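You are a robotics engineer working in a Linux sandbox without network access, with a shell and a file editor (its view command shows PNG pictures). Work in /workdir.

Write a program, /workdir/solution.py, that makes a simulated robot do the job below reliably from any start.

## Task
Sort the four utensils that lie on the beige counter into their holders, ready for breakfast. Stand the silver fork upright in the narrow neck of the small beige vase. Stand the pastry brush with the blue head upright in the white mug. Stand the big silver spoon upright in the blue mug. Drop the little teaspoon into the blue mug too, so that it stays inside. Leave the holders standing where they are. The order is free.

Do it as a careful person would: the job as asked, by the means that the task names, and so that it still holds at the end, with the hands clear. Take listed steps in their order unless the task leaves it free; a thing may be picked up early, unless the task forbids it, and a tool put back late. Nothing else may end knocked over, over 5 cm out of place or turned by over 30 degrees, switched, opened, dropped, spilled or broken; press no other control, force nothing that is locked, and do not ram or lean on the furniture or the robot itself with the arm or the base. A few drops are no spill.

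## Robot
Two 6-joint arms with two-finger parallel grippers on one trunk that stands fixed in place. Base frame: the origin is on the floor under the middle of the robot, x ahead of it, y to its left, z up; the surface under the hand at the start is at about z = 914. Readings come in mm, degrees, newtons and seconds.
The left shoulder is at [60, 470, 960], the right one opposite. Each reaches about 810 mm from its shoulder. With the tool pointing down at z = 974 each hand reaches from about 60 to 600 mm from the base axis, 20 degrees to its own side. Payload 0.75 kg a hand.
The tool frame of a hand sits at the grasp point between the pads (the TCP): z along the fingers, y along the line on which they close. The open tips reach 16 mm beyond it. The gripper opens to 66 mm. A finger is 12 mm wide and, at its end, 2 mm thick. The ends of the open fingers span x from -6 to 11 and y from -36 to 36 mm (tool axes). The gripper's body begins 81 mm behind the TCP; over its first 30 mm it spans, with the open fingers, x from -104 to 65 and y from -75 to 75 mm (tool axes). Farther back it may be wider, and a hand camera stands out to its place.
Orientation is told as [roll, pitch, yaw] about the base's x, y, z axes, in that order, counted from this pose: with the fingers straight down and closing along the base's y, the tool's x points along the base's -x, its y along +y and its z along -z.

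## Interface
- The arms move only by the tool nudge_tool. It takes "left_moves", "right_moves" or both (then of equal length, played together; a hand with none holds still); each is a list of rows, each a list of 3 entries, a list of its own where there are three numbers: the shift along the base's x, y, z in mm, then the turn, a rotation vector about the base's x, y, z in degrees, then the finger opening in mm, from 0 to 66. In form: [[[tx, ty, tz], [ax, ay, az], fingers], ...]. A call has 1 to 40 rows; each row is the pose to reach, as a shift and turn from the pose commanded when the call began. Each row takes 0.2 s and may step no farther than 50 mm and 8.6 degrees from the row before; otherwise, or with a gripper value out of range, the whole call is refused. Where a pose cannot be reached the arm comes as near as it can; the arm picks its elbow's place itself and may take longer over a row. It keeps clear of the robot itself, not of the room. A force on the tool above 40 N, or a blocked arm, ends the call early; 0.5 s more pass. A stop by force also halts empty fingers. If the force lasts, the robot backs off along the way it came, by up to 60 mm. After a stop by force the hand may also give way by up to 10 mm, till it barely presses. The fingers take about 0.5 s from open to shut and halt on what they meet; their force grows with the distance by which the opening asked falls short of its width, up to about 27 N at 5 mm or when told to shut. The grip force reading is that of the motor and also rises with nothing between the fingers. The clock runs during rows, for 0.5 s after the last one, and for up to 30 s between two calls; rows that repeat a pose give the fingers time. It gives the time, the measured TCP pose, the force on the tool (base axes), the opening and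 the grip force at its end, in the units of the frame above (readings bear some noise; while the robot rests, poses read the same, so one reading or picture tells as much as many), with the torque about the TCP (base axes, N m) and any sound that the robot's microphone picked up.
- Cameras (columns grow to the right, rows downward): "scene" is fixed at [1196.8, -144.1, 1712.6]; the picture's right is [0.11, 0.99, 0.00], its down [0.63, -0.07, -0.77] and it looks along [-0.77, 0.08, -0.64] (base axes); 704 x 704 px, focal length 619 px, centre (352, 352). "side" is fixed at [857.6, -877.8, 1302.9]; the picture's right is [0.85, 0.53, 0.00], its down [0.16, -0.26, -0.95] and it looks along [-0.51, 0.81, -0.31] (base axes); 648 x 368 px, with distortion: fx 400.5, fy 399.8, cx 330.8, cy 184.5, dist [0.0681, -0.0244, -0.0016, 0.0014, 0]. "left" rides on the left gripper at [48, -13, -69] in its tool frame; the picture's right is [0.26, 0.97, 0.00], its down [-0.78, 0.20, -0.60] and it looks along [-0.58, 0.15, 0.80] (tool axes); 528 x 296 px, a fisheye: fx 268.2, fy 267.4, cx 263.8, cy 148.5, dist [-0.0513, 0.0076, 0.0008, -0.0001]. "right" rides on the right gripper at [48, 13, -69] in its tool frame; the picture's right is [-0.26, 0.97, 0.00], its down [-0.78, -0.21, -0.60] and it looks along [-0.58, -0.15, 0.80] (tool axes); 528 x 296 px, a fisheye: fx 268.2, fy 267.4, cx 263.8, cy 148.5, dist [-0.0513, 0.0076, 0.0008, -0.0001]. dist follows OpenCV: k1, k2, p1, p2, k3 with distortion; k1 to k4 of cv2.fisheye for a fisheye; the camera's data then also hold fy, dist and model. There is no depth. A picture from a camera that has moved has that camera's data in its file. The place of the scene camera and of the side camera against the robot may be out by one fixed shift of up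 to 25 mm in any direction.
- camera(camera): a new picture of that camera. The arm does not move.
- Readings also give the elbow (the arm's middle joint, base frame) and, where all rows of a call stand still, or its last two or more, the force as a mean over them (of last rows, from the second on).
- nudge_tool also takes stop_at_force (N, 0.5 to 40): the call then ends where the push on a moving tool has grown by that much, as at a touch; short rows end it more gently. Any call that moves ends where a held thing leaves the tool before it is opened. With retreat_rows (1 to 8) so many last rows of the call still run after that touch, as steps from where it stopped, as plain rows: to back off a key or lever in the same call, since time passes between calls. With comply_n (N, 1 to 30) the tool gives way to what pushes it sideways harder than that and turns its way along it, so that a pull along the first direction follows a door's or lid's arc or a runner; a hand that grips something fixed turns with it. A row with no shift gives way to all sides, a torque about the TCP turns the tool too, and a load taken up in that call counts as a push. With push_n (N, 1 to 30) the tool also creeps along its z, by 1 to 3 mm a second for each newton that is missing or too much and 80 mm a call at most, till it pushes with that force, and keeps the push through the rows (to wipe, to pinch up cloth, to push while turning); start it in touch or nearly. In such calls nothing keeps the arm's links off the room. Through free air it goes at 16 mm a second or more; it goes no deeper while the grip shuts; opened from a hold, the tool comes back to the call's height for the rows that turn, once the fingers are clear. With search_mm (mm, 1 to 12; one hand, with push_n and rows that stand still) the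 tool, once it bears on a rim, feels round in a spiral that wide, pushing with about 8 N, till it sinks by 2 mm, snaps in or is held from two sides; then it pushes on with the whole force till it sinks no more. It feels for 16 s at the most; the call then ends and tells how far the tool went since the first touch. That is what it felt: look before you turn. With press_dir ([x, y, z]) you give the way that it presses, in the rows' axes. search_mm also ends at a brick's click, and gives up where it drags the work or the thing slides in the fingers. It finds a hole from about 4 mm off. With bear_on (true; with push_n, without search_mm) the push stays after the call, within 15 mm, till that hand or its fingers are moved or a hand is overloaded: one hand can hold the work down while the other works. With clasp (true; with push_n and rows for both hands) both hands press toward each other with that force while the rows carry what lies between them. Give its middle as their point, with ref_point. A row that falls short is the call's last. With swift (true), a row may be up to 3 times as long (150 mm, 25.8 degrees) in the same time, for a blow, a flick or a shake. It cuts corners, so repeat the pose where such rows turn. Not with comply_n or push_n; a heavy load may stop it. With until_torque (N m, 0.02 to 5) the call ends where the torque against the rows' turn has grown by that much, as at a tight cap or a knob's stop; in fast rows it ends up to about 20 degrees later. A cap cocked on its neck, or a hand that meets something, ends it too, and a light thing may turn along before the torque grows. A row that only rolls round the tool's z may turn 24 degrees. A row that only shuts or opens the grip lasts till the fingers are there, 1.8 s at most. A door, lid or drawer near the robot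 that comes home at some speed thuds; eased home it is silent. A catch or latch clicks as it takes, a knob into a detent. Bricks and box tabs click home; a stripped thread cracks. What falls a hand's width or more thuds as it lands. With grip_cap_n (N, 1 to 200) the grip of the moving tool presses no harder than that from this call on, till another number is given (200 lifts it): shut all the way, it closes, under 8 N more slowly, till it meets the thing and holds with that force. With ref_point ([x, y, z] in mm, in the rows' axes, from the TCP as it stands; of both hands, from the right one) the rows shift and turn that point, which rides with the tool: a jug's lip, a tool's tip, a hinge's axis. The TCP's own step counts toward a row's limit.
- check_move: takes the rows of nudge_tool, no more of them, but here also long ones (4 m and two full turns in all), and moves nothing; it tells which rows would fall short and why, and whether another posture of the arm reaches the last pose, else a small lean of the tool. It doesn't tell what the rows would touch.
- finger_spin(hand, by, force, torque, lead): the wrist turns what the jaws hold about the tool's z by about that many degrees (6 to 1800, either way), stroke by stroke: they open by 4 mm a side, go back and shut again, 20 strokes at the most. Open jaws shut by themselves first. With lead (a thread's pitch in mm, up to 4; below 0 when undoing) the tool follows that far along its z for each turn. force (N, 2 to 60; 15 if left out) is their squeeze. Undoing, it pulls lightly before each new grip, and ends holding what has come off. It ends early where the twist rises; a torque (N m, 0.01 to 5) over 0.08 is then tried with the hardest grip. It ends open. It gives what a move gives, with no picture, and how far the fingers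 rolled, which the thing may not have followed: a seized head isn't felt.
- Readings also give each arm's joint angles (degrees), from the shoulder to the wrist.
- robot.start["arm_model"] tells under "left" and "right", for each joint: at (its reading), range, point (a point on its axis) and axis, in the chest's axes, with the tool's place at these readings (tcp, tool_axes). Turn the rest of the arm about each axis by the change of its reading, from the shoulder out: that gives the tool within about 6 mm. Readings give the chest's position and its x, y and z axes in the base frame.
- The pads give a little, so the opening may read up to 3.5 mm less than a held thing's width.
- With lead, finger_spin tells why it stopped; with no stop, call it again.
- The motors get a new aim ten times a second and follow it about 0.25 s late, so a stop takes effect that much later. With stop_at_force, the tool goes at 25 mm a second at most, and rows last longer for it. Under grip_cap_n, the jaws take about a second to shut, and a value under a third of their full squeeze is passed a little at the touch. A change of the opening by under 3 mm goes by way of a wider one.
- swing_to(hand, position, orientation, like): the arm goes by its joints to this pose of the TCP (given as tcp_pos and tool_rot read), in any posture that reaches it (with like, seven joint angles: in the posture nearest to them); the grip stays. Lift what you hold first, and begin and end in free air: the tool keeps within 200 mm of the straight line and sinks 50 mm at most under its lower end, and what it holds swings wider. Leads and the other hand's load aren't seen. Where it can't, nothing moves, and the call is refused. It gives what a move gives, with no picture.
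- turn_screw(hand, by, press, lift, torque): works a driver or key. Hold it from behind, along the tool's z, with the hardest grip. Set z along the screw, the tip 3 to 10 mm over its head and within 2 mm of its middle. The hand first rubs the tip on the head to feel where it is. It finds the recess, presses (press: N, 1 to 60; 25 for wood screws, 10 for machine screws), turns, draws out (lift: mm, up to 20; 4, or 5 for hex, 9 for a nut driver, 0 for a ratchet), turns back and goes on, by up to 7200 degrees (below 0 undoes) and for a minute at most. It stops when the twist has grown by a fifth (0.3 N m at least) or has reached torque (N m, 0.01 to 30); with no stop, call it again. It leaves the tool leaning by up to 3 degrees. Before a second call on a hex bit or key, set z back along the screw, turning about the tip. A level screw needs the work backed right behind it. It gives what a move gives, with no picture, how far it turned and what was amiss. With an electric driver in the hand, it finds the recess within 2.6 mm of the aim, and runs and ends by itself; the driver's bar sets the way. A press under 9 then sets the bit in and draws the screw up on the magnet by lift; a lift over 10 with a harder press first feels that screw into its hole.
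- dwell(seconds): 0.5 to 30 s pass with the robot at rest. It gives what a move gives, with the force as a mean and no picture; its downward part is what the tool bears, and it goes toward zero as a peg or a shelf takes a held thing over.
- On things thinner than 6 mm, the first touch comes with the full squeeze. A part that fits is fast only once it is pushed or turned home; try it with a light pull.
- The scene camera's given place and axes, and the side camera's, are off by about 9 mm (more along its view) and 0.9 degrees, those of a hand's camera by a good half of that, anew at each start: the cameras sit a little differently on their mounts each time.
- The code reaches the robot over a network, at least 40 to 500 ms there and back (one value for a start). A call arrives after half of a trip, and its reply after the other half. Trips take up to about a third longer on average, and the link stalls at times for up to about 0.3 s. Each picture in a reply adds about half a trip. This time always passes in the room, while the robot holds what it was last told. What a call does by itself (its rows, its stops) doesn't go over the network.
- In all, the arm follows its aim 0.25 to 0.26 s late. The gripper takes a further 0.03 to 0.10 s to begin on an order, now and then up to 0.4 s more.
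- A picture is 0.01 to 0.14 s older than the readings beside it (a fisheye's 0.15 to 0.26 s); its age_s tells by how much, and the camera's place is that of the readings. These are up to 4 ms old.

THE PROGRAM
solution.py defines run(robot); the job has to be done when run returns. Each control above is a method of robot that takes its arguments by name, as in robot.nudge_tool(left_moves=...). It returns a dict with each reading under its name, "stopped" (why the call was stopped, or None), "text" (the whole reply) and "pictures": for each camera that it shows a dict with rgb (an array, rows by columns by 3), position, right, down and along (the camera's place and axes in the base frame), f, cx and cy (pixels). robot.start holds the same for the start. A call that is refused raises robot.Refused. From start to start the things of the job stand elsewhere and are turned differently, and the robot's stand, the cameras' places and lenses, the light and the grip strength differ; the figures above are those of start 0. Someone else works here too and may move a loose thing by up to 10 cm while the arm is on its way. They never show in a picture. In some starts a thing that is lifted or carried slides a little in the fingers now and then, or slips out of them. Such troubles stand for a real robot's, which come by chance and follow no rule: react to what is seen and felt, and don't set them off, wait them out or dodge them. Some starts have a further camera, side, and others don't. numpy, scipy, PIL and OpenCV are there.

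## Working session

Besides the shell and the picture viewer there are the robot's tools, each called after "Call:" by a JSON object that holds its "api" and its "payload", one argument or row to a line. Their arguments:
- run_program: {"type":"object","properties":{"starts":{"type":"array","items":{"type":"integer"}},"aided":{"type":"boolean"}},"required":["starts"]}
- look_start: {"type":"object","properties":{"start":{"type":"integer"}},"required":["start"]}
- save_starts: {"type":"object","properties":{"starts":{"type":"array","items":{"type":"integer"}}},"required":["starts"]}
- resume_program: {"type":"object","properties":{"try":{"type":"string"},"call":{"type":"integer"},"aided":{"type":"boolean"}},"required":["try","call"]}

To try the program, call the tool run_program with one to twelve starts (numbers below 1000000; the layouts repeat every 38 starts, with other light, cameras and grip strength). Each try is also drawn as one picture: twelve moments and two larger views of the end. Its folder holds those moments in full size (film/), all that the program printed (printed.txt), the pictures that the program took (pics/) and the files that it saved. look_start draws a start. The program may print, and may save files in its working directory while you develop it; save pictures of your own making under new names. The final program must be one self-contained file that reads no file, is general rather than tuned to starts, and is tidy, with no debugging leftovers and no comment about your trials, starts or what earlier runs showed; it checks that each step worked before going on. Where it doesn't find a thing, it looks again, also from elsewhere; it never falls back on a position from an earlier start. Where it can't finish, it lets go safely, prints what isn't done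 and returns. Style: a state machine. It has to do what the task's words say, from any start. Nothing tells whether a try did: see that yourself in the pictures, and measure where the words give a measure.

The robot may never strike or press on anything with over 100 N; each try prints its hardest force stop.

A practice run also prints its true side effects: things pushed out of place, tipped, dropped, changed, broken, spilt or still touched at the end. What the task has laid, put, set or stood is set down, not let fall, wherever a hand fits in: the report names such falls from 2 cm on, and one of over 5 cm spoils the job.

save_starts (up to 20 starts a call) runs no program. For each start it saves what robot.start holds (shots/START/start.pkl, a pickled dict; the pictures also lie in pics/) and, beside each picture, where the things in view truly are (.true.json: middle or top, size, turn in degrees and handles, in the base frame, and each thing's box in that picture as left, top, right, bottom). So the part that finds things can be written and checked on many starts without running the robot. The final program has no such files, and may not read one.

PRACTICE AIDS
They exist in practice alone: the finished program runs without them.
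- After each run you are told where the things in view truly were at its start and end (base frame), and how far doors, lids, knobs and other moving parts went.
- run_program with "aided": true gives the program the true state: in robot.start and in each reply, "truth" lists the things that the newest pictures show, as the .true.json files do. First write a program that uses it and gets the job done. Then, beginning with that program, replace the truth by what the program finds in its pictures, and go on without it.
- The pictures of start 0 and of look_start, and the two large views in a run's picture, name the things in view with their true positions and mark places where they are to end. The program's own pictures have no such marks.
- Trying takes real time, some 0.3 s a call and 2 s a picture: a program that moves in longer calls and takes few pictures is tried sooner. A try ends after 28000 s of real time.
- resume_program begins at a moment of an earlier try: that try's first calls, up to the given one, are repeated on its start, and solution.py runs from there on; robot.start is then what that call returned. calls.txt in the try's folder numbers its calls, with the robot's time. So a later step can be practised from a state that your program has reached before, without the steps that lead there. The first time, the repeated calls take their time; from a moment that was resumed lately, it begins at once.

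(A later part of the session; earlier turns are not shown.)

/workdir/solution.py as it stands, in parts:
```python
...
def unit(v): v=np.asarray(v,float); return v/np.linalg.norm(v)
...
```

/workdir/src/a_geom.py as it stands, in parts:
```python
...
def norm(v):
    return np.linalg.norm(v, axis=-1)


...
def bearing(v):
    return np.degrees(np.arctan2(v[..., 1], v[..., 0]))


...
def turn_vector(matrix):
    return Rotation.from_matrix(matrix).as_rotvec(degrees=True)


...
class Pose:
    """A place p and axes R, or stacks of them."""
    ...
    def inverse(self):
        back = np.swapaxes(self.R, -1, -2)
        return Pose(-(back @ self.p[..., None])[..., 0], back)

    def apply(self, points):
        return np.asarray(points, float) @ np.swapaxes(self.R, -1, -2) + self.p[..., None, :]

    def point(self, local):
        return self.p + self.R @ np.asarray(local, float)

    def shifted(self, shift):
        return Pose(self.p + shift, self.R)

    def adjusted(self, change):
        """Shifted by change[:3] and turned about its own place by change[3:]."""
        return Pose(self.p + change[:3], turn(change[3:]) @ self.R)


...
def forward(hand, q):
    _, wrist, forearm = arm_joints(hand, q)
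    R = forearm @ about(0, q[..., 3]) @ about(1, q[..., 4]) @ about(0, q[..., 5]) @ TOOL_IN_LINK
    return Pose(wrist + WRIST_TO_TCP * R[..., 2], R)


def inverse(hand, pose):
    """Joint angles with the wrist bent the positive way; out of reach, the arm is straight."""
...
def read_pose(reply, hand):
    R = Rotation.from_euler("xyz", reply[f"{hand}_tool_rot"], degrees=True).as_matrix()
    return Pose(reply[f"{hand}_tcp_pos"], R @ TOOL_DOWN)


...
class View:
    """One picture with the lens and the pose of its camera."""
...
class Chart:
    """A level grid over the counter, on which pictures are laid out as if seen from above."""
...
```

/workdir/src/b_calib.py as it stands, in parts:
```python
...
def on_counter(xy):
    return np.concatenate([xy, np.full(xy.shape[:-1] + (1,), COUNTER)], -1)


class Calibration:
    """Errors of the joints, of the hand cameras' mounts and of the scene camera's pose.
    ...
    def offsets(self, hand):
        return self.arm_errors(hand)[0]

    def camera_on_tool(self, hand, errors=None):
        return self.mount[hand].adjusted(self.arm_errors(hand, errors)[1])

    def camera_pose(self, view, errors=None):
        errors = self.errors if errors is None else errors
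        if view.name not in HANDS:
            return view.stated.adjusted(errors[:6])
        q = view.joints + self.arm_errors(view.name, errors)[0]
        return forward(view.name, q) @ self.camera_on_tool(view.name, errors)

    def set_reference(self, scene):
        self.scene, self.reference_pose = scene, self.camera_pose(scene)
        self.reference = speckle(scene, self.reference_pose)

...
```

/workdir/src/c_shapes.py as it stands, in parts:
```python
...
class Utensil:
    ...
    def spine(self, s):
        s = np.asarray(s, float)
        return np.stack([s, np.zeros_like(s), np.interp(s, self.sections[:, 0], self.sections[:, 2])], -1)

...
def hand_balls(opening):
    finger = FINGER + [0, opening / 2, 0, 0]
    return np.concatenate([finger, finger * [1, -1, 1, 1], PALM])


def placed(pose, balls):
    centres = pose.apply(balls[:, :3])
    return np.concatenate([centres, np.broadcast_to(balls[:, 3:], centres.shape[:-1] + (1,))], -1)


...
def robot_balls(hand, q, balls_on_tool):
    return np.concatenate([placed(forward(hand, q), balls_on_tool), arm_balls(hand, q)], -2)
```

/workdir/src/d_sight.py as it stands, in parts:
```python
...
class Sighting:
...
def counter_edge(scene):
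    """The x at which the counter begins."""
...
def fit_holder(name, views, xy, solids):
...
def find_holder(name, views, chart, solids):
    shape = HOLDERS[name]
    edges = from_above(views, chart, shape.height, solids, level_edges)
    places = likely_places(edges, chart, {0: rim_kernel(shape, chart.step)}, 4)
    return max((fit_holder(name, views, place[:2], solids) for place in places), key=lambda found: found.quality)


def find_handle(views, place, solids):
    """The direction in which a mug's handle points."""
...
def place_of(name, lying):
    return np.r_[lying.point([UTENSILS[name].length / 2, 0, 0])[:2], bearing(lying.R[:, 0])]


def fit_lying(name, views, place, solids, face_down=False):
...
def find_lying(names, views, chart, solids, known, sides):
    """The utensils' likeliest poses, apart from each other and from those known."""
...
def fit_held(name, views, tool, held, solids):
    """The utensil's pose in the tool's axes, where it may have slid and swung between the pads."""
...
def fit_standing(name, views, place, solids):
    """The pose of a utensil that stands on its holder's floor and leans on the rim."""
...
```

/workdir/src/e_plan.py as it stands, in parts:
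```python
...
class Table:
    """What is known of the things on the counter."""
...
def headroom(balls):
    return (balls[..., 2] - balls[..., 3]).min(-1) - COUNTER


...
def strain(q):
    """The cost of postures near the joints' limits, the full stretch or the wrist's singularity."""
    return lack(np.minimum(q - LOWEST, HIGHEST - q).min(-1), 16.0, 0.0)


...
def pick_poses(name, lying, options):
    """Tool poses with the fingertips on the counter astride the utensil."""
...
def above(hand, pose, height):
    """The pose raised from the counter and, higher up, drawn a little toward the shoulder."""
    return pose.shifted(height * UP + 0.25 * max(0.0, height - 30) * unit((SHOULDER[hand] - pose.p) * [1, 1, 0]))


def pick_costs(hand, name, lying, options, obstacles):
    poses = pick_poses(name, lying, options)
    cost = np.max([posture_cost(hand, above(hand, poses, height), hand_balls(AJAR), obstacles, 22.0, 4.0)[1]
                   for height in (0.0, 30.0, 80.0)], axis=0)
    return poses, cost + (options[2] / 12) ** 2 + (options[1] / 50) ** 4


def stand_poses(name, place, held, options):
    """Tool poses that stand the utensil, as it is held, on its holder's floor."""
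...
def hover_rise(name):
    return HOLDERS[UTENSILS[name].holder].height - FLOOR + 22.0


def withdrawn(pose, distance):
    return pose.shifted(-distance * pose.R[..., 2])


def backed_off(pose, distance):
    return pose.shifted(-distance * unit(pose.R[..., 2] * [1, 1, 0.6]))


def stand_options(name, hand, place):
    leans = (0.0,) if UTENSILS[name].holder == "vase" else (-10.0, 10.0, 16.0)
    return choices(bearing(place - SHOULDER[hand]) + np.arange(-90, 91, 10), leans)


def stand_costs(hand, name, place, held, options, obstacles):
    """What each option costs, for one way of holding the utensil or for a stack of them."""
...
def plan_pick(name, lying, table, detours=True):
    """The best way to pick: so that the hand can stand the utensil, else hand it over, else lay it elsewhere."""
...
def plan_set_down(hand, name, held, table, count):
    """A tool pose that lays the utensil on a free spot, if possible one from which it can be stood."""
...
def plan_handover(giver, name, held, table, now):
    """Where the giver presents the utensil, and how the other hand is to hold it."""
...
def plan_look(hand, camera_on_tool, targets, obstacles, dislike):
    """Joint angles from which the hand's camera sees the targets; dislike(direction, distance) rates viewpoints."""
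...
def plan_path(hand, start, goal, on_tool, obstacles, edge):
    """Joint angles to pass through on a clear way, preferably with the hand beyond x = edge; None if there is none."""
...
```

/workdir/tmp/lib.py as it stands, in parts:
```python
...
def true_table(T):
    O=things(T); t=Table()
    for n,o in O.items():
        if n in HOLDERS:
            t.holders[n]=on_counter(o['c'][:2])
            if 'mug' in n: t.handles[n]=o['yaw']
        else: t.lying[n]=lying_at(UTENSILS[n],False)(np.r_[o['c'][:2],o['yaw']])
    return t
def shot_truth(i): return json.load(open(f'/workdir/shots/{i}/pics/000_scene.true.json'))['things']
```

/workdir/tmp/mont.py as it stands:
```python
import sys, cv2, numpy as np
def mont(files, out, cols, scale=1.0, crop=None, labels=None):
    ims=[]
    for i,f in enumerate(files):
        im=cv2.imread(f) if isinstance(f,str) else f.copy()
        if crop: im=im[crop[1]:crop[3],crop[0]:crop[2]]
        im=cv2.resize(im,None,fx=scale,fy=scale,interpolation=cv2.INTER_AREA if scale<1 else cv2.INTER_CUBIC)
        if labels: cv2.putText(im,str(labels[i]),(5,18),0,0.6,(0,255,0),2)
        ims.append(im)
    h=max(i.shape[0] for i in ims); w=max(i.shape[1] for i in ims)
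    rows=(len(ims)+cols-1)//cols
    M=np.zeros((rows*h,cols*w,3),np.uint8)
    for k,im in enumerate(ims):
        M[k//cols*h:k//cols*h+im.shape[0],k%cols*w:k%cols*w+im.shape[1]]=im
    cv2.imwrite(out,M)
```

```bash
cd /workdir; cat > src/f_body.py <<'E'


# -------------------------------------------------------------------- motion

DROOP = np.array([0.0, 1.0, -0.8, 0.0, 0.5, 0.0])
MOST_BIAS = 5.0


class Halted(Exception):
    """A move could not be made, or ended early."""


class Body:
    """The robot's arms and cameras, with all poses corrected by the calibration."""

    def __init__(self, robot):
        self.robot, self.reading = robot, robot.start
        self.calibration = Calibration(robot.start)
        self.command = {hand: read_pose(robot.start, hand) for hand in HANDS}
        self.opening = dict.fromkeys(HANDS, WIDE)
        self.adrift = set()

    def read_joints(self, hand):
        return inverse(hand, read_pose(self.reading, hand))

    def joints(self, hand):
        return self.read_joints(hand) + self.calibration.offsets(hand)

    def tool(self, hand):
        return forward(hand, self.joints(hand))

    def width(self, hand):
        return self.reading[f"{hand}_grip_width"]

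    def holds(self, hand):
        return self.opening[hand] == 0 and self.width(hand) > 0.8

    def balls(self, hand):
        return robot_balls(hand, self.joints(hand), hand_balls(self.width(hand)))

    def view(self, camera, picture):
        view = View(camera, picture)
        view.robot = np.concatenate([self.balls(hand) for hand in HANDS if hand != camera])
        if camera in HANDS:
            view.joints = inverse(camera, view.stated @ self.calibration.mount[camera].inverse())
        view.pose = self.calibration.camera_pose(view)
        return view

    def look(self, *cameras):
        return [self.view(camera, self.robot.camera(camera=camera)["pictures"][camera]) for camera in cameras]

    def learn(self, views):
        """Improve the calibration by these views, and bring their poses up to date."""
        for view in views:
            if view.name in HANDS:
                self.calibration.learn(view)
        for view in views:
            view.pose = self.calibration.camera_pose(view)

    def play(self, aims):
        """Send each hand through its list of commanded joint angles, one row for each."""
        count = max(map(len, aims.values())) + 2
        poses = {hand: forward(hand, q[np.minimum(np.arange(count), len(q) - 1)]) for hand, q in aims.items()}
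        done = 0
        while done < count:
            turns = {hand: turn_vector(poses[hand].R[done:done + 40] @ self.command[hand].R.T) for hand in aims}
            length = min(int(np.argmax(np.r_[norm(turned) > 165, True])) for turned in turns.values())
            moves = {f"{hand}_moves": [[(p - self.command[hand].p).tolist(), turned.tolist(), self.opening[hand]]
                                       for p, turned in zip(poses[hand].p[done:], turns[hand][:length])] for hand in aims}
            try:
                self.reading = self.robot.nudge_tool(**moves)
            except self.robot.Refused as refusal:
                raise Halted(f"refused: {refusal}")
            done += length
            for hand in aims:
                self.command[hand] = poses[hand][done - 1]
            if self.reading["stopped"] or any(norm(read_pose(self.reading, hand).p - self.command[hand].p) > 70 for hand in aims):
                self.adrift.update(aims)
                self.command.update({hand: read_pose(self.reading, hand) for hand in aims})
                raise Halted(self.reading["stopped"] or "the arm fell short")

    def eased(self, hand, aims, step):
        """Rows of joint angles from the present command through the aims, slow at the ends of each leg."""
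        rows = [inverse(hand, self.command[hand])]
        for aim in aims:
            tools = forward(hand, np.linspace(rows[-1], aim, 21))
            turned = norm(turn_vector(tools.R[1:] @ np.swapaxes(tools.R[:-1], -1, -2)))
            need = max(20 * norm(np.diff(tools.p, axis=0)).max() / step, 20 * turned.max() / 7.5, abs(aim - rows[-1]).max() / 9)
            count = int(need) + (3 if need > 1 else 1)
            speed = np.minimum(np.minimum(np.arange(count), np.arange(count)[::-1]) / 3 + 1 / 3, 1.0)
            rows.extend(rows[-1] + (np.cumsum(speed) / speed.sum())[:, None] * (aim - rows[-1]))
        return np.array(rows[1:])

    def glide(self, ways):
        """Move through free air, each hand by way of its list of joint angles."""
        self.play({hand: self.eased(hand, np.asarray(way) - self.calibration.offsets(hand) - DROOP, 34.0)
                   for hand, way in ways.items()})

    def miss(self, hand, pose):
        """How far the tool is off the pose, with a turn counted at a hand's length."""
        tool = self.tool(hand)
        return norm(tool.p - pose.p) + norm(turn_vector(tool.R @ pose.R.T))

    def reach(self, hand, pose, tolerance=2.5, tries=4):
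        """A short move that corrects by the readings what the soft joints leave undone."""
        goal = inverse(hand, pose) - self.calibration.offsets(hand)
        if (np.maximum(LOWEST - goal, goal - HIGHEST) > 11).any() or norm(forward(hand, inverse(hand, pose)).p - pose.p) > 1:
            raise Halted("a pose is out of reach")
        for _ in range(tries):
            if self.miss(hand, pose) < tolerance:
                break
            bias = inverse(hand, self.command[hand]) - self.read_joints(hand)
            self.play({hand: self.eased(hand, [goal + np.clip(bias, -MOST_BIAS, MOST_BIAS)], 12.0)})

    def grip(self, hand, opening):
        self.opening[hand] = opening
        self.play({hand: np.tile(inverse(hand, self.command[hand]), (2, 1))})

    def take_bearings(self, hand):
        """At rest near home the arm hangs where it is told, so a command lost at a stop can be read anew."""
        if hand in self.adrift:
            self.command[hand] = forward(hand, self.read_joints(hand) - DROOP)
            self.adrift.remove(hand)
E
cat > src/g_job.py <<'E'


# ------------------------------------------------------------------- the job

SURVEY = np.array([[46, 30, 38, -59, 96, -147], [25, 28, 37, 45, 66, 78], [38, 11, 62, 10, 47, 131],
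                   [-1, 9, 56, 41, 87, 94], [9, -14, 107, 60, 59, 117]], float)
MIRROR = np.array([-1, 1, 1, -1, 1, -1])
CLEAR_HOLDER, CLEAR_LYING, CLEAR_HELD, CLEAR_STANDING = 0.32, 0.44, 0.25, 0.3
MOST_PICKS, MOST_SEARCHES, MOST_STEPS = 7, 5, 220


class Job:
    """A state machine: each state is a method that returns the next state."""

    def __init__(self, robot):
        self.body, self.table = Body(robot), Table()
        self.name = self.hand = self.held = self.option = None
        self.picks, self.searches = dict.fromkeys(UTENSILS, 0), 0
        self.fallen = set()

    def run(self):
        state = self.survey
        for _ in range(MOST_STEPS):
            try:
                state = state()
            except Halted as reason:
                print(f"Interrupted in {state.__name__}: {reason}")
                state = self.recover
            if state is None:
                return

    # ---- moving

    def obstacles(self, hand):
        other = [self.body.balls(OTHER[hand])]
        if self.held is not None and hand != self.hand:
            other.append(placed(self.body.tool(self.hand) @ self.held, UTENSILS[self.name].balls))
        return self.table.obstacles(robot=other)

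    def travel(self, hand, goal):
        on_tool, edge = hand_balls(max(self.body.width(hand), self.body.opening[hand])), 0.0
        if self.held is not None and hand == self.hand:
            on_tool, edge = np.concatenate([on_tool, placed(self.held, UTENSILS[self.name].balls)]), self.table.edge + 80
        for _ in range(3):
            way = plan_path(hand, self.body.joints(hand), goal, on_tool, self.obstacles(hand), edge)
            if way is not None:
                return self.body.glide({hand: way})
        raise Halted("no clear way")

    def go_home(self, hand):
        if abs(self.body.joints(hand) - HOME).max() > 8:
            self.travel(hand, HOME)
        self.body.take_bearings(hand)

    def look_at(self, hand, targets, dislike):
        """Bring a free hand's camera to where it sees the targets; False if there is no such place."""
        self.body.opening[hand] = WIDE
        camera = self.body.calibration.camera_on_tool(hand)
        goal = plan_look(hand, camera, targets, self.obstacles(hand), dislike)
        if goal is not None:
            self.travel(hand, goal)
        return goal is not None

    # ---- seeing

    def around(self, place, reach, step):
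        return Chart(step, (max(place[0] - reach, self.table.edge), place[1] - reach), place[:2] + reach)

    def whole_counter(self, step):
        return Chart(step, (self.table.edge, -750.0), (930.0, 750.0))

    def note_holder(self, name, place, views):
        """Record where a holder stands; True if that is news."""
        table, before = self.table, self.table.holders.get(name)
        table.holders[name] = place
        for utensil in table.standing:
            if UTENSILS[utensil].holder == name and before is not None:
                table.standing[utensil] = table.standing[utensil].shifted(place - before)
        moved = before is None or norm(place - before) > 12
        if moved and HOLDERS[name] is MUG:
            table.handles[name] = find_handle(views, place, table.solids())
        return moved

    def track_holders(self, views):
        """Bring the holders' places up to date; gives the names of those seen and of those that moved."""
        seen, moved = set(), set()
        for name, place in list(self.table.holders.items()):
            solids = self.table.solids(name)
            found = fit_holder(name, views, place[:2], solids)
            if found.quality < CLEAR_HOLDER and found.seen > 0.4:
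                found = find_holder(name, views, self.around(place, 170, 2.0), solids)
            if found.quality > CLEAR_HOLDER and found.seen > 0.4:
                seen.add(name)
                if self.note_holder(name, found.pose.p, views):
                    moved.add(name)
        return seen, moved

    def find_missing(self, views):
        table = self.table
        for name in HOLDERS:
            if name not in table.holders:
                found = find_holder(name, views, self.whole_counter(2.0), table.solids())
                if found.quality > CLEAR_HOLDER and all(norm(found.pose.p - other) > 45 for other in table.holders.values()):
                    self.note_holder(name, found.pose.p, views)
        names = [name for name in UTENSILS if name not in table.lying and name not in table.standing]
        if names:
            found = find_lying(names, views, self.whole_counter(3.0), table.solids(), table.lying, self.sides(*names))
            table.lying.update({name: one.pose for name, one in found.items() if one.quality > CLEAR_LYING})

    def sides(self, *names):
        """Whether these utensils can lie face down."""
        return (False, True) if self.fallen & set(names) else (False,)

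    def see_held(self, views):
        """Measure how the utensil sits in the fingers now."""
        found = fit_held(self.name, views, self.body.tool(self.hand), self.held, self.table.solids())
        if found.quality > CLEAR_HELD:
            self.held = found.pose
        return found.quality > CLEAR_HELD

    def see_standing(self, name, views):
        holder = UTENSILS[name].holder
        found = fit_standing(name, views, self.table.holders[holder], self.table.solids(holder))
        if found.quality > CLEAR_STANDING and found.seen > 0.4:
            self.table.standing[name] = found.pose
        return found.quality > CLEAR_STANDING and found.seen > 0.4

    # ---- states

    def survey(self):
        """Look at the counter from several postures, which also calibrates arms and cameras."""
        body = self.body
        views = [body.view(camera, body.robot.start["pictures"][camera]) for camera in ("scene", *HANDS)]
        body.calibration.set_reference(views.pop(0))
        for right, left in zip(SURVEY, np.roll(SURVEY, 2, 0) * MIRROR):
            body.glide({"right": [right], "left": [left]})
            views += body.look(*HANDS)
        body.glide({hand: [HOME] for hand in HANDS})
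        views += body.look("scene")
        body.learn(views)
        self.table.edge = counter_edge(views[-1])
        self.find_missing(views)
        return self.choose

    def choose(self):
        """Take the next utensil that can be picked, or look for what is missing."""
        table = self.table
        left = [name for name in UTENSILS if name not in table.standing and self.picks[name] < MOST_PICKS]
        ready = [name for name in left if name in table.lying and UTENSILS[name].holder in table.holders]
        if (ready != left or len(set(table.holders) - {"timer"}) < 3) and self.searches < MOST_SEARCHES:
            return self.search
        for name in ready:
            pick = plan_pick(name, table.lying[name], table)
            if pick.cost < NEVER:
                self.name, self.hand, self.option = name, pick.hand, pick.option
                self.picks[name] += 1
                return self.approach
        return self.finish

    def search(self):
        """Look from new places for whatever isn't found, on the counter and in the holders."""
        self.searches += 1
        views = []
        for hand in HANDS:
            self.go_home(hand)
        views += self.body.look("scene")
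        for hand, y in itertools.product(HANDS, (40.0, 330.0)):
            spot = on_counter(CHANCES.normal([520.0, y * SIDE[hand]], 50.0))
            if self.look_at(hand, spot[None], lambda outward, distance: abs(distance - 400) / 100 - 3 * outward[:, 2]):
                views += self.body.look(hand)
            if y > 100:
                self.go_home(hand)
        self.body.learn(views)
        self.track_holders(views)
        for name in self.fallen - set(self.table.lying) - set(self.table.standing):
            if UTENSILS[name].holder in self.table.holders:
                self.see_standing(name, views)
        self.find_missing(views)
        return self.choose

    def pick_pose(self):
        return pick_poses(self.name, self.table.lying[self.name], self.option[:, None])[0]

    def approach(self):
        """Hover over the utensil and make sure that it and the holders are still where they were."""
        body, table, name, hand = self.body, self.table, self.name, self.hand
        self.go_home(OTHER[hand])
        body.opening[hand] = AJAR
        self.travel(hand, inverse(hand, above(hand, self.pick_pose(), 80.0)))
        views = body.look("scene", hand)
        body.learn(views)
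        _, moved = self.track_holders(views)
        before = table.lying.pop(name)
        chart = self.around(place_of(name, before)[:2], 220, 3.0)
        found = find_lying([name], views, chart, table.solids(), table.lying, self.sides(name))[name]
        if found.quality < CLEAR_LYING:
            return self.choose
        table.lying[name] = found.pose
        cost = pick_costs(hand, name, found.pose, self.option[:, None], table.obstacles(name))[1][0]
        if moved or cost >= NEVER or norm(found.pose.p - before.p) > 15:
            return self.choose
        return self.grasp

    def grasp(self):
        """Look once more from just above, go down astride the utensil, shut and lift."""
        body, table, name, hand = self.body, self.table, self.name, self.hand
        body.reach(hand, above(hand, self.pick_pose(), 45.0), 6.0, 1)
        body.reach(hand, above(hand, self.pick_pose(), 28.0), 4.0, 2)
        views = body.look("scene", hand)
        lying = table.lying[name]
        found = fit_lying(name, views, place_of(name, lying), table.solids(), lying.R[2, 2] < 0)
        if found.quality < CLEAR_LYING or self.track_holders(views[:1])[1]:
            body.reach(hand, above(hand, self.pick_pose(), 80.0), 10.0, 2)
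            return self.approach
        table.lying[name] = found.pose
        pose = self.pick_pose()
        body.reach(hand, pose.shifted(14 * UP), 3.0, 3)
        body.reach(hand, pose.shifted(-2 * UP), 4.0, 2)
        body.grip(hand, 0.0)
        held = body.tool(hand).inverse() @ table.lying.pop(name)
        if not body.holds(hand):
            body.grip(hand, AJAR)
            body.reach(hand, above(hand, pose, 80.0), 10.0, 2)
            return self.choose
        self.held = held.shifted([0.0, -held.point(UTENSILS[name].spine(self.option[0]))[1], 0.0])
        body.reach(hand, above(hand, pose, 30.0), 10.0, 1)
        body.reach(hand, above(hand, pose, 80.0), 10.0, 2)
        return self.route

    def route(self):
        """Decide how the utensil in the fingers gets to its holder."""
        name, hand, shape = self.name, self.hand, UTENSILS[self.name]
        if not self.body.holds(hand):
            return self.recover
        place = self.table.holders[shape.holder]
        options = stand_options(name, hand, place)
        cost = stand_costs(hand, name, place, self.held, options, self.table.obstacles(name))
        if cost.min() < NEVER:
            poses = stand_poses(name, place, self.held, options)
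            self.option = options[:, np.argmin(cost + abs(inverse(hand, poses) - self.body.joints(hand)).sum(1) / 1500)]
            return self.carry
        if self.held.inverse().p[0] < shape.neck - 40:
            return self.hand_over
        return self.set_down

    def hand_over(self):
        """Pass the utensil in the air to the other hand, which takes it by the neck."""
        body, name, giver, taker = self.body, self.name, self.hand, OTHER[self.hand]
        plan = plan_handover(giver, name, self.held, self.table, body.joints(giver))
        if plan is None:
            return self.set_down
        giving, grip = plan
        self.travel(giver, inverse(giver, giving))
        body.reach(giver, giving, 8.0, 1)
        body.opening[taker] = AJAR

        def taking():
            return body.tool(giver) @ self.held @ grip.inverse()

        self.travel(taker, inverse(taker, withdrawn(taking(), 70.0)))
        for distance in (70.0, 30.0):
            body.reach(taker, withdrawn(taking(), distance), 4.0, 2)
            if not self.see_held(body.look("scene", *HANDS)) or self.held.inverse().p[0] > UTENSILS[name].neck - 28:
                body.reach(taker, withdrawn(taking(), 70.0), 10.0, 1)
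                return self.set_down
        body.reach(taker, taking(), 2.5, 3)
        body.grip(taker, 0.0)
        if not body.holds(taker):
            body.grip(taker, AJAR)
            body.reach(taker, withdrawn(taking(), 70.0), 10.0, 1)
            return self.route
        self.hand, self.held = taker, body.tool(taker).inverse() @ body.tool(giver) @ self.held
        self.held = self.held.shifted([0.0, -self.held.point(UTENSILS[name].spine(UTENSILS[name].neck))[1], 0.0])
        body.grip(giver, AJAR)
        body.reach(giver, withdrawn(body.tool(giver), 70.0), 10.0, 1)
        self.go_home(giver)
        return self.route

    def set_down(self):
        """Lay the utensil on a free spot, to pick it anew."""
        body, name, hand = self.body, self.name, self.hand
        self.go_home(OTHER[hand])
        pose = plan_set_down(hand, name, self.held, self.table, 12)
        if pose is None:
            raise Halted("no free spot")
        self.travel(hand, inverse(hand, above(hand, pose, 80.0)))
        body.reach(hand, above(hand, pose, 25.0), 5.0, 2)
        body.reach(hand, pose, 4.0, 2)
        body.grip(hand, AJAR)
        self.table.lying[name], self.held = pose @ self.held, None
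        self.fallen.add(name)
        body.reach(hand, above(hand, pose, 80.0), 10.0, 2)
        return self.choose

    def stand_pose(self, rise):
        place = self.table.holders[UTENSILS[self.name].holder]
        return stand_poses(self.name, place, self.held, self.option[:, None])[0].shifted(rise * UP)

    def carry(self):
        """Bring the utensil upright over its holder, and the other hand's camera to watch it."""
        body, name, hand = self.body, self.name, self.hand
        self.go_home(OTHER[hand])
        goals = [inverse(hand, self.stand_pose(hover_rise(name) + extra)) for extra in (45.0, 30.0, 15.0, 0.0)]
        self.travel(hand, next((goal for goal in goals if strain(goal) < NEVER), goals[-1]))
        return self.watch

    def watch(self):
        body, hand, tool = self.body, self.hand, self.body.tool(self.hand)
        foot = tool.point(self.held.p)
        targets = np.array([foot - 50 * UP, foot, tool.p + 25 * UP])

        def dislike(outward, distance):
            return (((distance - 250) / 150) ** 2 + ((abs(outward @ tool.R[:, 1]) - 0.75) / 0.3) ** 2
                    + ((outward[:, 2] - 0.35) / 0.3) ** 2)

        self.look_at(OTHER[hand], targets, dislike)
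        return self.aim

    def sight_line_up(self):
        """Look at utensil and holder; True if both are seen."""
        views = self.body.look("scene", *HANDS)
        seen, _ = self.track_holders([view for view in views if view.name != self.hand])
        return self.see_held(views) and UTENSILS[self.name].holder in seen

    def still_fits(self):
        place = self.table.holders[UTENSILS[self.name].holder]
        return stand_costs(self.hand, self.name, place, self.held, self.option[:, None], self.table.obstacles(self.name))[0] < NEVER

    def aim(self):
        """Line the utensil's foot up with the holder's mouth."""
        body, name, hand = self.body, self.name, self.hand
        if not body.holds(hand):
            return self.recover
        if not self.sight_line_up():
            return self.watch
        hover = self.stand_pose(hover_rise(name))
        if not self.still_fits() or norm((hover.p - body.tool(hand).p)[:2]) > 45:
            return self.route
        body.reach(hand, hover, 2.5, 4)
        return self.lower

    def lower(self):
        """Go down into the holder, and check on the way that the foot is inside."""
        body, name, hand = self.body, self.name, self.hand
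        top = hover_rise(name)
        for rise, check in ((top - 18, True), (top - 45, False), (25.0, True), (0.0, False)):
            body.reach(hand, self.stand_pose(rise), 3.0, 3)
            if check:
                self.sight_line_up()
                if norm((self.stand_pose(rise).p - body.tool(hand).p)[:2]) > 16 or not self.still_fits():
                    body.reach(hand, body.tool(hand).shifted((top - rise) * UP), 10.0, 2)
                    return self.aim
        return self.release

    def release(self):
        body, hand = self.body, self.hand
        pose = body.tool(hand)
        body.grip(hand, AJAR)
        self.held = None
        self.fallen.add(self.name)
        body.reach(hand, backed_off(pose, 50.0), 8.0, 2)
        return self.verify

    def verify(self):
        """See that the utensil stands in its holder."""
        views = self.body.look("scene", *HANDS)
        self.track_holders(views)
        self.see_standing(self.name, views)
        return self.choose

    def recover(self):
        """After a stop or a slip: get clear, and go on with the utensil if it is still in the fingers."""
        body = self.body
        if self.held is not None and not body.holds(self.hand):
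            self.held = None
            self.fallen.add(self.name)
        for hand in HANDS:
            if self.held is None or hand != self.hand:
                body.grip(hand, AJAR)
            if headroom(body.balls(hand)[:len(hand_balls(0))]) < 60:
                body.reach(hand, above(hand, body.tool(hand), 60.0), 15.0, 1)
        return self.choose if self.held is None else self.route

    def finish(self):
        for hand in HANDS:
            self.go_home(hand)
        for name in UTENSILS:
            if name not in self.table.standing:
                print(f"Not done: the {name} is not in the {UTENSILS[name].holder}.")


def run(robot):
    Job(robot).run()
E
cat > dev/debug.py <<'E'


# ===== practice only =====
import pickle, time, traceback, os
np.set_printoptions(suppress=True, linewidth=200, precision=1)
LOG = []
def _things(T):
    o = {}; mugs = sorted([t for t in T if t['name'] == 'mug'], key=lambda t: t['centre'][1])
    for t in T:
        if 'size' in t: o[{'small vase': 'vase', 'pastry brush': 'brush'}.get(t['name'], t['name'])] = t
    return o
class Proxy:
    def __init__(s, r):
        s.r = r; s.start = r.start; s.Refused = r.Refused; LOG.append(('start', {}, r.start)); s.n = 0; s.truth = r.start.get('truth')
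    def __getattr__(s, name):
        def call(**k):
            r = getattr(s.r, name)(**k); s.n += 1
            q = {a: b for a, b in r.items() if a != 'pictures'}
            q['pictures'] = {c: {**p, 'rgb': cv2.imencode('.png', np.ascontiguousarray(p['rgb']))[1]} for c, p in r.get('pictures', {}).items()}
            LOG.append((name, k, q))
            if r.get('truth'): s.truth = r['truth']
            if r.get('stopped'): print('   [%d] STOPPED' % s.n, r['stopped'])
            return r
        return call
def _wrap(cls, name, after=None, before=None):
    f = getattr(cls, name) if not isinstance(cls, dict) else cls[name]
    def g(*a, **k):
        if before: before(*a, **k)
        r = f(*a, **k)
        if after: after(r, *a, **k)
        return r
    g.__name__ = name
    if isinstance(cls, dict): cls[name] = g
    else: setattr(cls, name, g)
T0 = time.time(); JOB = [None]
def _n(): return JOB[0].body.robot.n
def _pp(P): return (P.p.copy(), P.R.copy())
def _enter(state):
    def before(job):
        JOB[0] = job
        print('[%d] t=%.0f real=%.0f cpu=%.0f %s %s %s %s' % (_n(), job.body.reading['time'], time.time() - T0, time.process_time(), state.upper(), job.name, job.hand, job.option))
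        LOG.append(('state', dict(state=state, name=job.name, hand=job.hand, option=job.option, held=job.held and _pp(job.held), errors=job.body.calibration.errors.copy(),
                                  holders=dict(job.table.holders), handles=dict(job.table.handles), edge=job.table.edge, lying={n: _pp(p) for n, p in job.table.lying.items()},
                                  standing={n: _pp(p) for n, p in job.table.standing.items()}), {}))
    return before
for _s in ('survey choose search approach grasp route hand_over set_down carry watch aim lower release verify recover finish review').split():
    if hasattr(Job, _s): _wrap(Job, _s, before=_enter(_s))
def _truth(name, pose):
    T = JOB[0].body.robot.truth
    t = _things(T).get(name) if T else None
    if not t: return ''
    c = pose.apply(UTENSILS[name].edge[0]); c = pose.point((UTENSILS[name].edge[0].min(0) + UTENSILS[name].edge[0].max(0)) / 2)
    d = unit(np.array(t['centre']) - t['handles'][0])
    return ' | vs truth dc %s z %s/%s tilt %s yaw %s (%.0f,%.0f)' % (c - t['centre'], np.array([f(pose.apply(UTENSILS[name].edge[0])[:, 2]) for f in (min, max)]), t['foot_top_z'], t['tilt'], t['yaw'], np.degrees(np.arcsin(pose.R[2, 0])), bearing(pose.R[:, 0]))
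def _held(r, name, views, tool, held, solids):
    sh = UTENSILS[name]
    print('   [%d] held q=%.2f seen=%.1f foot moved %s tcp-in-utensil %s w=%.1f%s' % (_n(), r.quality, r.seen, r.pose.p - held.p, r.pose.inverse().p, JOB[0].body.width(JOB[0].hand), _truth(name, tool @ r.pose)))
    LOG.append(('held', dict(name=name, tool=_pp(tool), held=_pp(held), found=_pp(r.pose), quality=r.quality, n=len(views), hand=JOB[0].hand), {}))
_wrap(globals(), 'fit_held', _held)
def _stand(r, name, views, place, solids):
    line = unit(r.pose.R @ (UTENSILS[name].spine(UTENSILS[name].neck) - UTENSILS[name].spine(0.0)))
    print('   [%d] standing %s q=%.2f seen=%.1f lean %.0f az %.0f%s' % (_n(), name, r.quality, r.seen, np.degrees(np.arccos(line[2])), bearing(line), _truth(name, r.pose)))
    LOG.append(('standing', dict(name=name, found=_pp(r.pose), quality=r.quality, n=len(views), place=place), {}))
_wrap(globals(), 'fit_standing', _stand)
_wrap(globals(), 'find_lying', lambda r, *a: [print('   [%d] found %s q=%.2f seen=%.1f at %s up %.0f%s' % (_n(), n, s.quality, s.seen, place_of(n, s.pose), s.pose.R[2, 2], _truth(n, s.pose))) for n, s in r.items()])
_wrap(globals(), 'find_holder', lambda r, n, *a: print('   [%d] found %s q=%.2f seen=%.1f at %s' % (_n(), n, r.quality, r.seen, r.pose.p[:2])))
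_wrap(globals(), 'plan_pick', lambda r, n, l, t, d=True: d and print('   plan', n, r))
_wrap(Job, 'track_holders', lambda r, job, v: print('   [%d] holders' % _n(), {n[:5]: p[:2].round().tolist() for n, p in job.table.holders.items()}, 'unseen', set(job.table.holders) - r[0] or '', 'MOVED %s %s' % (r[1], job.table.handles) if r[1] else ''))
_wrap(Body, 'learn', lambda r, b, v: print('   calib ties', len(b.calibration.ties), b.calibration.errors if len(v) > 4 else ''))
def _reach(r, b, hand, pose, *a):
    t = b.tool(hand); print('   [%d] reach %s %s err %s %.1f F %s w %.1f' % (_n(), hand[0], pose.p, t.p - pose.p, norm(turn_vector(t.R @ pose.R.T)), b.reading[hand + '_contact_force'], b.width(hand)))
_wrap(Body, 'reach', _reach)
def _glide(r, b, ways):
    for h, w in ways.items(): print('   [%d] glide %s vias %d to %s err %s' % (_n(), h[0], len(w) - 1, np.round(w[-1]), b.tool(h).p - forward(h, np.array(w[-1])).p))
_wrap(Body, 'glide', _glide)
_wrap(Body, 'play', lambda r, b, aims: LOG.append(('played', {h: (inverse(h, b.command[h]), b.read_joints(h)) for h in aims}, {})))
_wrap(Body, 'grip', lambda r, b, h, o: print('   [%d] grip %s %.0f -> %.1f' % (_n(), h[0], o, b.width(h))))
_run = run
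def run(robot):
    try:
        _run(Proxy(robot))
    except Exception:
        traceback.print_exc(); print(traceback.format_exc())
    finally:
        print('END real=%.0f cpu=%.0f' % (time.time() - T0, time.process_time()))
        pickle.dump(LOG, open('log.pkl', 'wb'))
E
cat > build.sh <<'E'
#!/bin/bash
cd /workdir
cat src/[a-z]_*.py > solution.py
[ "$1" = final ] || cat dev/debug.py >> solution.py
python -c "import ast;ast.parse(open('solution.py').read())" && wc -l solution.py
E
chmod +x build.sh; ./build.sh
cat > tmp/fake.py <<'E'
# dry run without physics: kinematic robot, true geometry in place of sight
import sys; sys.path.insert(0,'/workdir/tmp')
exec(open('/workdir/solution.py').read())
from lib import true_table, shot_truth
import lib
class Fake:
    class Refused(Exception): pass
    def __init__(s,i):
        s.start=pickle.load(open(f'/workdir/shots/{i}/start.pkl','rb')); s.cmd={h:read_pose(s.start,h) for h in HANDS}; s.w={h:66 for h in HANDS}; s.t=0; s.T=true_table(shot_truth(i)); s.mingap=1e9
    def nudge_tool(s,**k):
        for h in HANDS:
            if h+'_moves' in k:
                R=k[h+'_moves']; assert 0<len(R)<=40; P=[s.cmd[h]]+[s.cmd[h].adjusted(np.r_[r[0],r[1]]) for r in R]
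                for a,b in zip(P,P[1:]): assert norm(a.p-b.p)<=50 and norm(turn_vector(a.R@b.R.T))<=8.6,(norm(a.p-b.p),norm(turn_vector(a.R@b.R.T)))
                s.cmd[h]=P[-1]; s.w[h]=max(R[-1][2],5)
        s.t+=.5+.2*len(R); r={'time':s.t,'stopped':None}
        for h in HANDS:
            P=forward(h,inverse(h,s.cmd[h])+DROOP); r[h+'_tcp_pos']=P.p; r[h+'_tool_rot']=Rotation.from_matrix(P.R@TOOL_DOWN).as_euler('xyz',degrees=True); r[h+'_grip_width']=s.w[h]; r[h+'_contact_force']=0
        return r
def dry(i):
    F=Fake(i); G=globals()
    Body.look=lambda s,*c:[View('scene',F.start['pictures']['scene']) for _ in c]; Body.learn=lambda s,v:None; Calibration.set_reference=lambda s,v:None
    G['counter_edge']=lambda v:min(p.p[0] for p in F.T.lying.values())-30
    def fm(job,v): job.table.holders=F.T.holders; job.table.handles=F.T.handles; job.table.lying={n:Pose(p.p,p.R) for n,p in F.T.lying.items()}
    Job.find_missing=fm; Job.track_holders=lambda j,v:(set(j.table.holders),set())
    G['find_lying']=lambda names,*a:{n:Sighting(Pose(F.T.lying[n].p,F.T.lying[n].R),.7,2) for n in names}
    G['fit_lying']=lambda n,*a:Sighting(Pose(F.T.lying[n].p,F.T.lying[n].R),.7,2)
    G['fit_held']=lambda n,v,t,h,s:Sighting(h,.7,2)
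    last={}
    rel=Job.release
    def release(j): last[j.name]=j.body.tool(j.hand)@j.held; return rel(j)
    Job.release=release
    G['fit_standing']=lambda n,*a:Sighting(last[n],.7,2)
    try: _run(Proxy(F))
    finally: Job.release=rel
for i in sys.argv[1:]: print('=====',i); dry(int(i))
E
cd tmp; time python fake.py 1 2>&1 | cut -c1-170 | grep -v " reach "
```

```text
1682 solution.py
===== 1
[0] t=0 real=0 cpu=1 SURVEY None None None
   [2] glide r vias 0 to [  46.   30.   38.  -59.   96. -147.] err [ 0.  0. -0.]
   [2] glide l vias 0 to [  1.   9.  56. -41.  87. -94.] err [-0.  0.  0.]
   [4] glide r vias 0 to [25. 28. 37. 45. 66. 78.] err [-0.  0.  0.]
   [4] glide l vias 0 to [  -9.  -14.  107.  -60.   59. -117.] err [ 0.  0. -0.]
   [7] glide r vias 0 to [ 38.  11.  62.  10.  47. 131.] err [0. 0. 0.]
   [7] glide l vias 0 to [-46.  30.  38.  59.  96. 147.] err [-0.  0.  0.]
   [9] glide r vias 0 to [-1.  9. 56. 41. 87. 94.] err [-0. -0.  0.]
   [9] glide l vias 0 to [-25.  28.  37. -45.  66. -78.] err [0. 0. 0.]
   [10] glide r vias 0 to [  9. -14. 107.  60.  59. 117.] err [ 0. -0. -0.]
   [10] glide l vias 0 to [ -38.   11.   62.  -10.   47. -131.] err [0. 0. 0.]
   [11] glide l vias 0 to [  0. -19.  91.   0. 108.   0.] err [ 0.  0. -0.]
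   [11] glide r vias 0 to [  0. -19.  91.   0. 108.   0.] err [ 0. -0. -0.]
[11] t=47 real=0 cpu=2 CHOOSE None None None
   plan fork Pick(cost=np.float64(4.534046619042687), hand='right', option=array([ 56.,   0.,   0., 180.]))
[11] t=47 real=1 cpu=2 APPROACH fork right [ 56.   0.   0. 180.]
   [12] glide r vias 0 to [29. 22. 69.  0. 89.  2.] err [-0. -0.  0.]
[12] t=50 real=1 cpu=2 GRASP fork right [ 56.   0.   0. 180.]
   [17] grip r 0 -> 5.0
[19] t=63 real=1 cpu=2 ROUTE fork right [ 56.   0.   0. 180.]
[19] t=63 real=1 cpu=2 HAND_OVER fork right [ 56.   0.   0. 180.]
   [20] glide r vias 1 to [27. 29. 68. 75. 57. 54.] err [ 0. -0.  0.]
   [21] glide l vias 0 to [-34.  18.  81. -87.  43. 131.] err [0. 0. 0.]
   [24] grip l 0 -> 5.0
   [25] grip r 46 -> 46.0
   [27] glide r vias 0 to [  0. -19.  91.   0. 108.   0.] err [0. 0. 0.]
[27] t=90 real=2 cpu=3 ROUTE fork left [ 56.   0.   0. 180.]
[27] t=90 real=2 cpu=3 CARRY fork left [-61.96   0.  ]
   [28] glide l vias 0 to [-22.  34.  39. -45.  57.  47.] err [0. 0. 0.]
[28] t=93 real=2 cpu=3 WATCH fork left [-61.96   0.  ]
   [29] glide r vias 0 to [ 34.  34.  67. 120.  45.  29.] err [-0. -0.  0.]
[29] t=98 real=2 cpu=4 AIM fork left [-61.96   0.  ]
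[30] t=100 real=2 cpu=4 LOWER fork left [-61.96   0.  ]
[34] t=108 real=2 cpu=4 RELEASE fork left [-61.96   0.  ]
   [35] grip l 46 -> 46.0
[36] t=111 real=2 cpu=4 VERIFY fork left [-61.96   0.  ]
[36] t=111 real=2 cpu=4 CHOOSE fork left [-61.96   0.  ]
   plan brush Pick(cost=np.float64(0.4721000000000001), hand='right', option=array([118.,  40.,   0., 180.]))
[36] t=111 real=3 cpu=4 APPROACH brush right [118.  40.   0. 180.]
   [37] glide l vias 1 to [  0. -19.  91.   0. 108.   0.] err [ 0.  0. -0.]
   [38] glide r vias 1 to [ 49.  41.  47. -35.  73.  64.] err [0. 0. 0.]
[38] t=123 real=4 cpu=5 GRASP brush right [118.  40.   0. 180.]
   [43] grip r 0 -> 5.0
[45] t=136 real=4 cpu=5 ROUTE brush right [118.  40.   0. 180.]
[45] t=136 real=4 cpu=5 CARRY brush right [118.13  10.  ]
   [46] glide r vias 1 to [ 47.  28.  33.  38. 102. 123.] err [-0. -0.  0.]
[46] t=141 real=5 cpu=6 WATCH brush right [118.13  10.  ]
   [47] glide l vias 0 to [-35.  15.  62. -35.  88. 100.] err [-0.  0.  0.]
[47] t=147 real=5 cpu=6 AIM brush right [118.13  10.  ]
[48] t=149 real=5 cpu=6 LOWER brush right [118.13  10.  ]
[52] t=156 real=5 cpu=6 RELEASE brush right [118.13  10.  ]
   [53] grip r 46 -> 46.0
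[54] t=160 real=5 cpu=6 VERIFY brush right [118.13  10.  ]
[54] t=160 real=5 cpu=6 CHOOSE brush right [118.13  10.  ]
   plan teaspoon Pick(cost=np.float64(0.6075953499091058), hand='left', option=array([82., 10.,  0.,  0.]))
[54] t=160 real=7 cpu=8 APPROACH teaspoon left [82. 10.  0.  0.]
   [55] glide r vias 0 to [  0. -19.  91.   0. 108.   0.] err [ 0.  0. -0.]
   [56] glide l vias 0 to [-5. 22. 70.  4. 98. 22.] err [-0. -0.  0.]
[56] t=168 real=7 cpu=8 GRASP teaspoon left [82. 10.  0.  0.]
   [61] grip l 0 -> 5.0
[63] t=181 real=7 cpu=8 ROUTE teaspoon left [82. 10.  0.  0.]
[63] t=181 real=7 cpu=8 CARRY teaspoon left [-130.92   10.  ]
   [64] glide l vias 0 to [-23.  33.  37. -68. 114.  80.] err [0. 0. 0.]
[64] t=186 real=7 cpu=8 WATCH teaspoon left [-130.92   10.  ]
   [65] glide r vias 1 to [ 36.  42.  57. 111.  76.  53.] err [ 0. -0. -0.]
[65] t=193 real=8 cpu=9 AIM teaspoon left [-130.92   10.  ]
[66] t=195 real=8 cpu=9 LOWER teaspoon left [-130.92   10.  ]
[70] t=203 real=8 cpu=9 RELEASE teaspoon left [-130.92   10.  ]
   [71] grip l 46 -> 46.0
[72] t=207 real=8 cpu=9 VERIFY teaspoon left [-130.92   10.  ]
[72] t=207 real=8 cpu=9 CHOOSE teaspoon left [-130.92   10.  ]
   plan spoon Pick(cost=np.float64(0.6278546417464704), hand='left', option=array([113.,  20.,   0.,   0.]))
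[72] t=207 real=9 cpu=10 APPROACH spoon left [113.  20.   0.   0.]
   [73] glide r vias 0 to [  0. -19.  91.   0. 108.   0.] err [0. 0. 0.]
   [74] glide l vias 2 to [-24.  33.  54.  -9. 112. -26.] err [-0.  0.  0.]
[74] t=219 real=10 cpu=11 GRASP spoon left [113.  20.   0.   0.]
   [79] grip l 0 -> 5.0
[81] t=232 real=10 cpu=11 ROUTE spoon left [113.  20.   0.   0.]
[81] t=232 real=10 cpu=11 CARRY spoon left [-120.92  -10.  ]
   [82] glide l vias 1 to [-14.  27.  53. -74. 109.  85.] err [0. 0. 0.]
[82] t=238 real=10 cpu=11 WATCH spoon left [-120.92  -10.  ]
   [83] glide r vias 0 to [ 37.  37.  65. 114.  63.  68.] err [ 0. -0. -0.]
[83] t=244 real=11 cpu=12 AIM spoon left [-120.92  -10.  ]
[84] t=246 real=11 cpu=12 LOWER spoon left [-120.92  -10.  ]
[88] t=253 real=11 cpu=12 RELEASE spoon left [-120.92  -10.  ]
   [89] grip l 46 -> 46.0
[90] t=257 real=11 cpu=12 VERIFY spoon left [-120.92  -10.  ]
[90] t=257 real=11 cpu=12 CHOOSE spoon left [-120.92  -10.  ]
[90] t=257 real=11 cpu=12 FINISH spoon left [-120.92  -10.  ]
   [91] glide l vias 1 to [  0. -19.  91.   0. 108.   0.] err [0. 0. 0.]
   [92] glide r vias 0 to [  0. -19.  91.   0. 108.   0.] err [-0. -0.  0.]
real	0m12.787s
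user	0m11.982s
sys	0m0.982s
```

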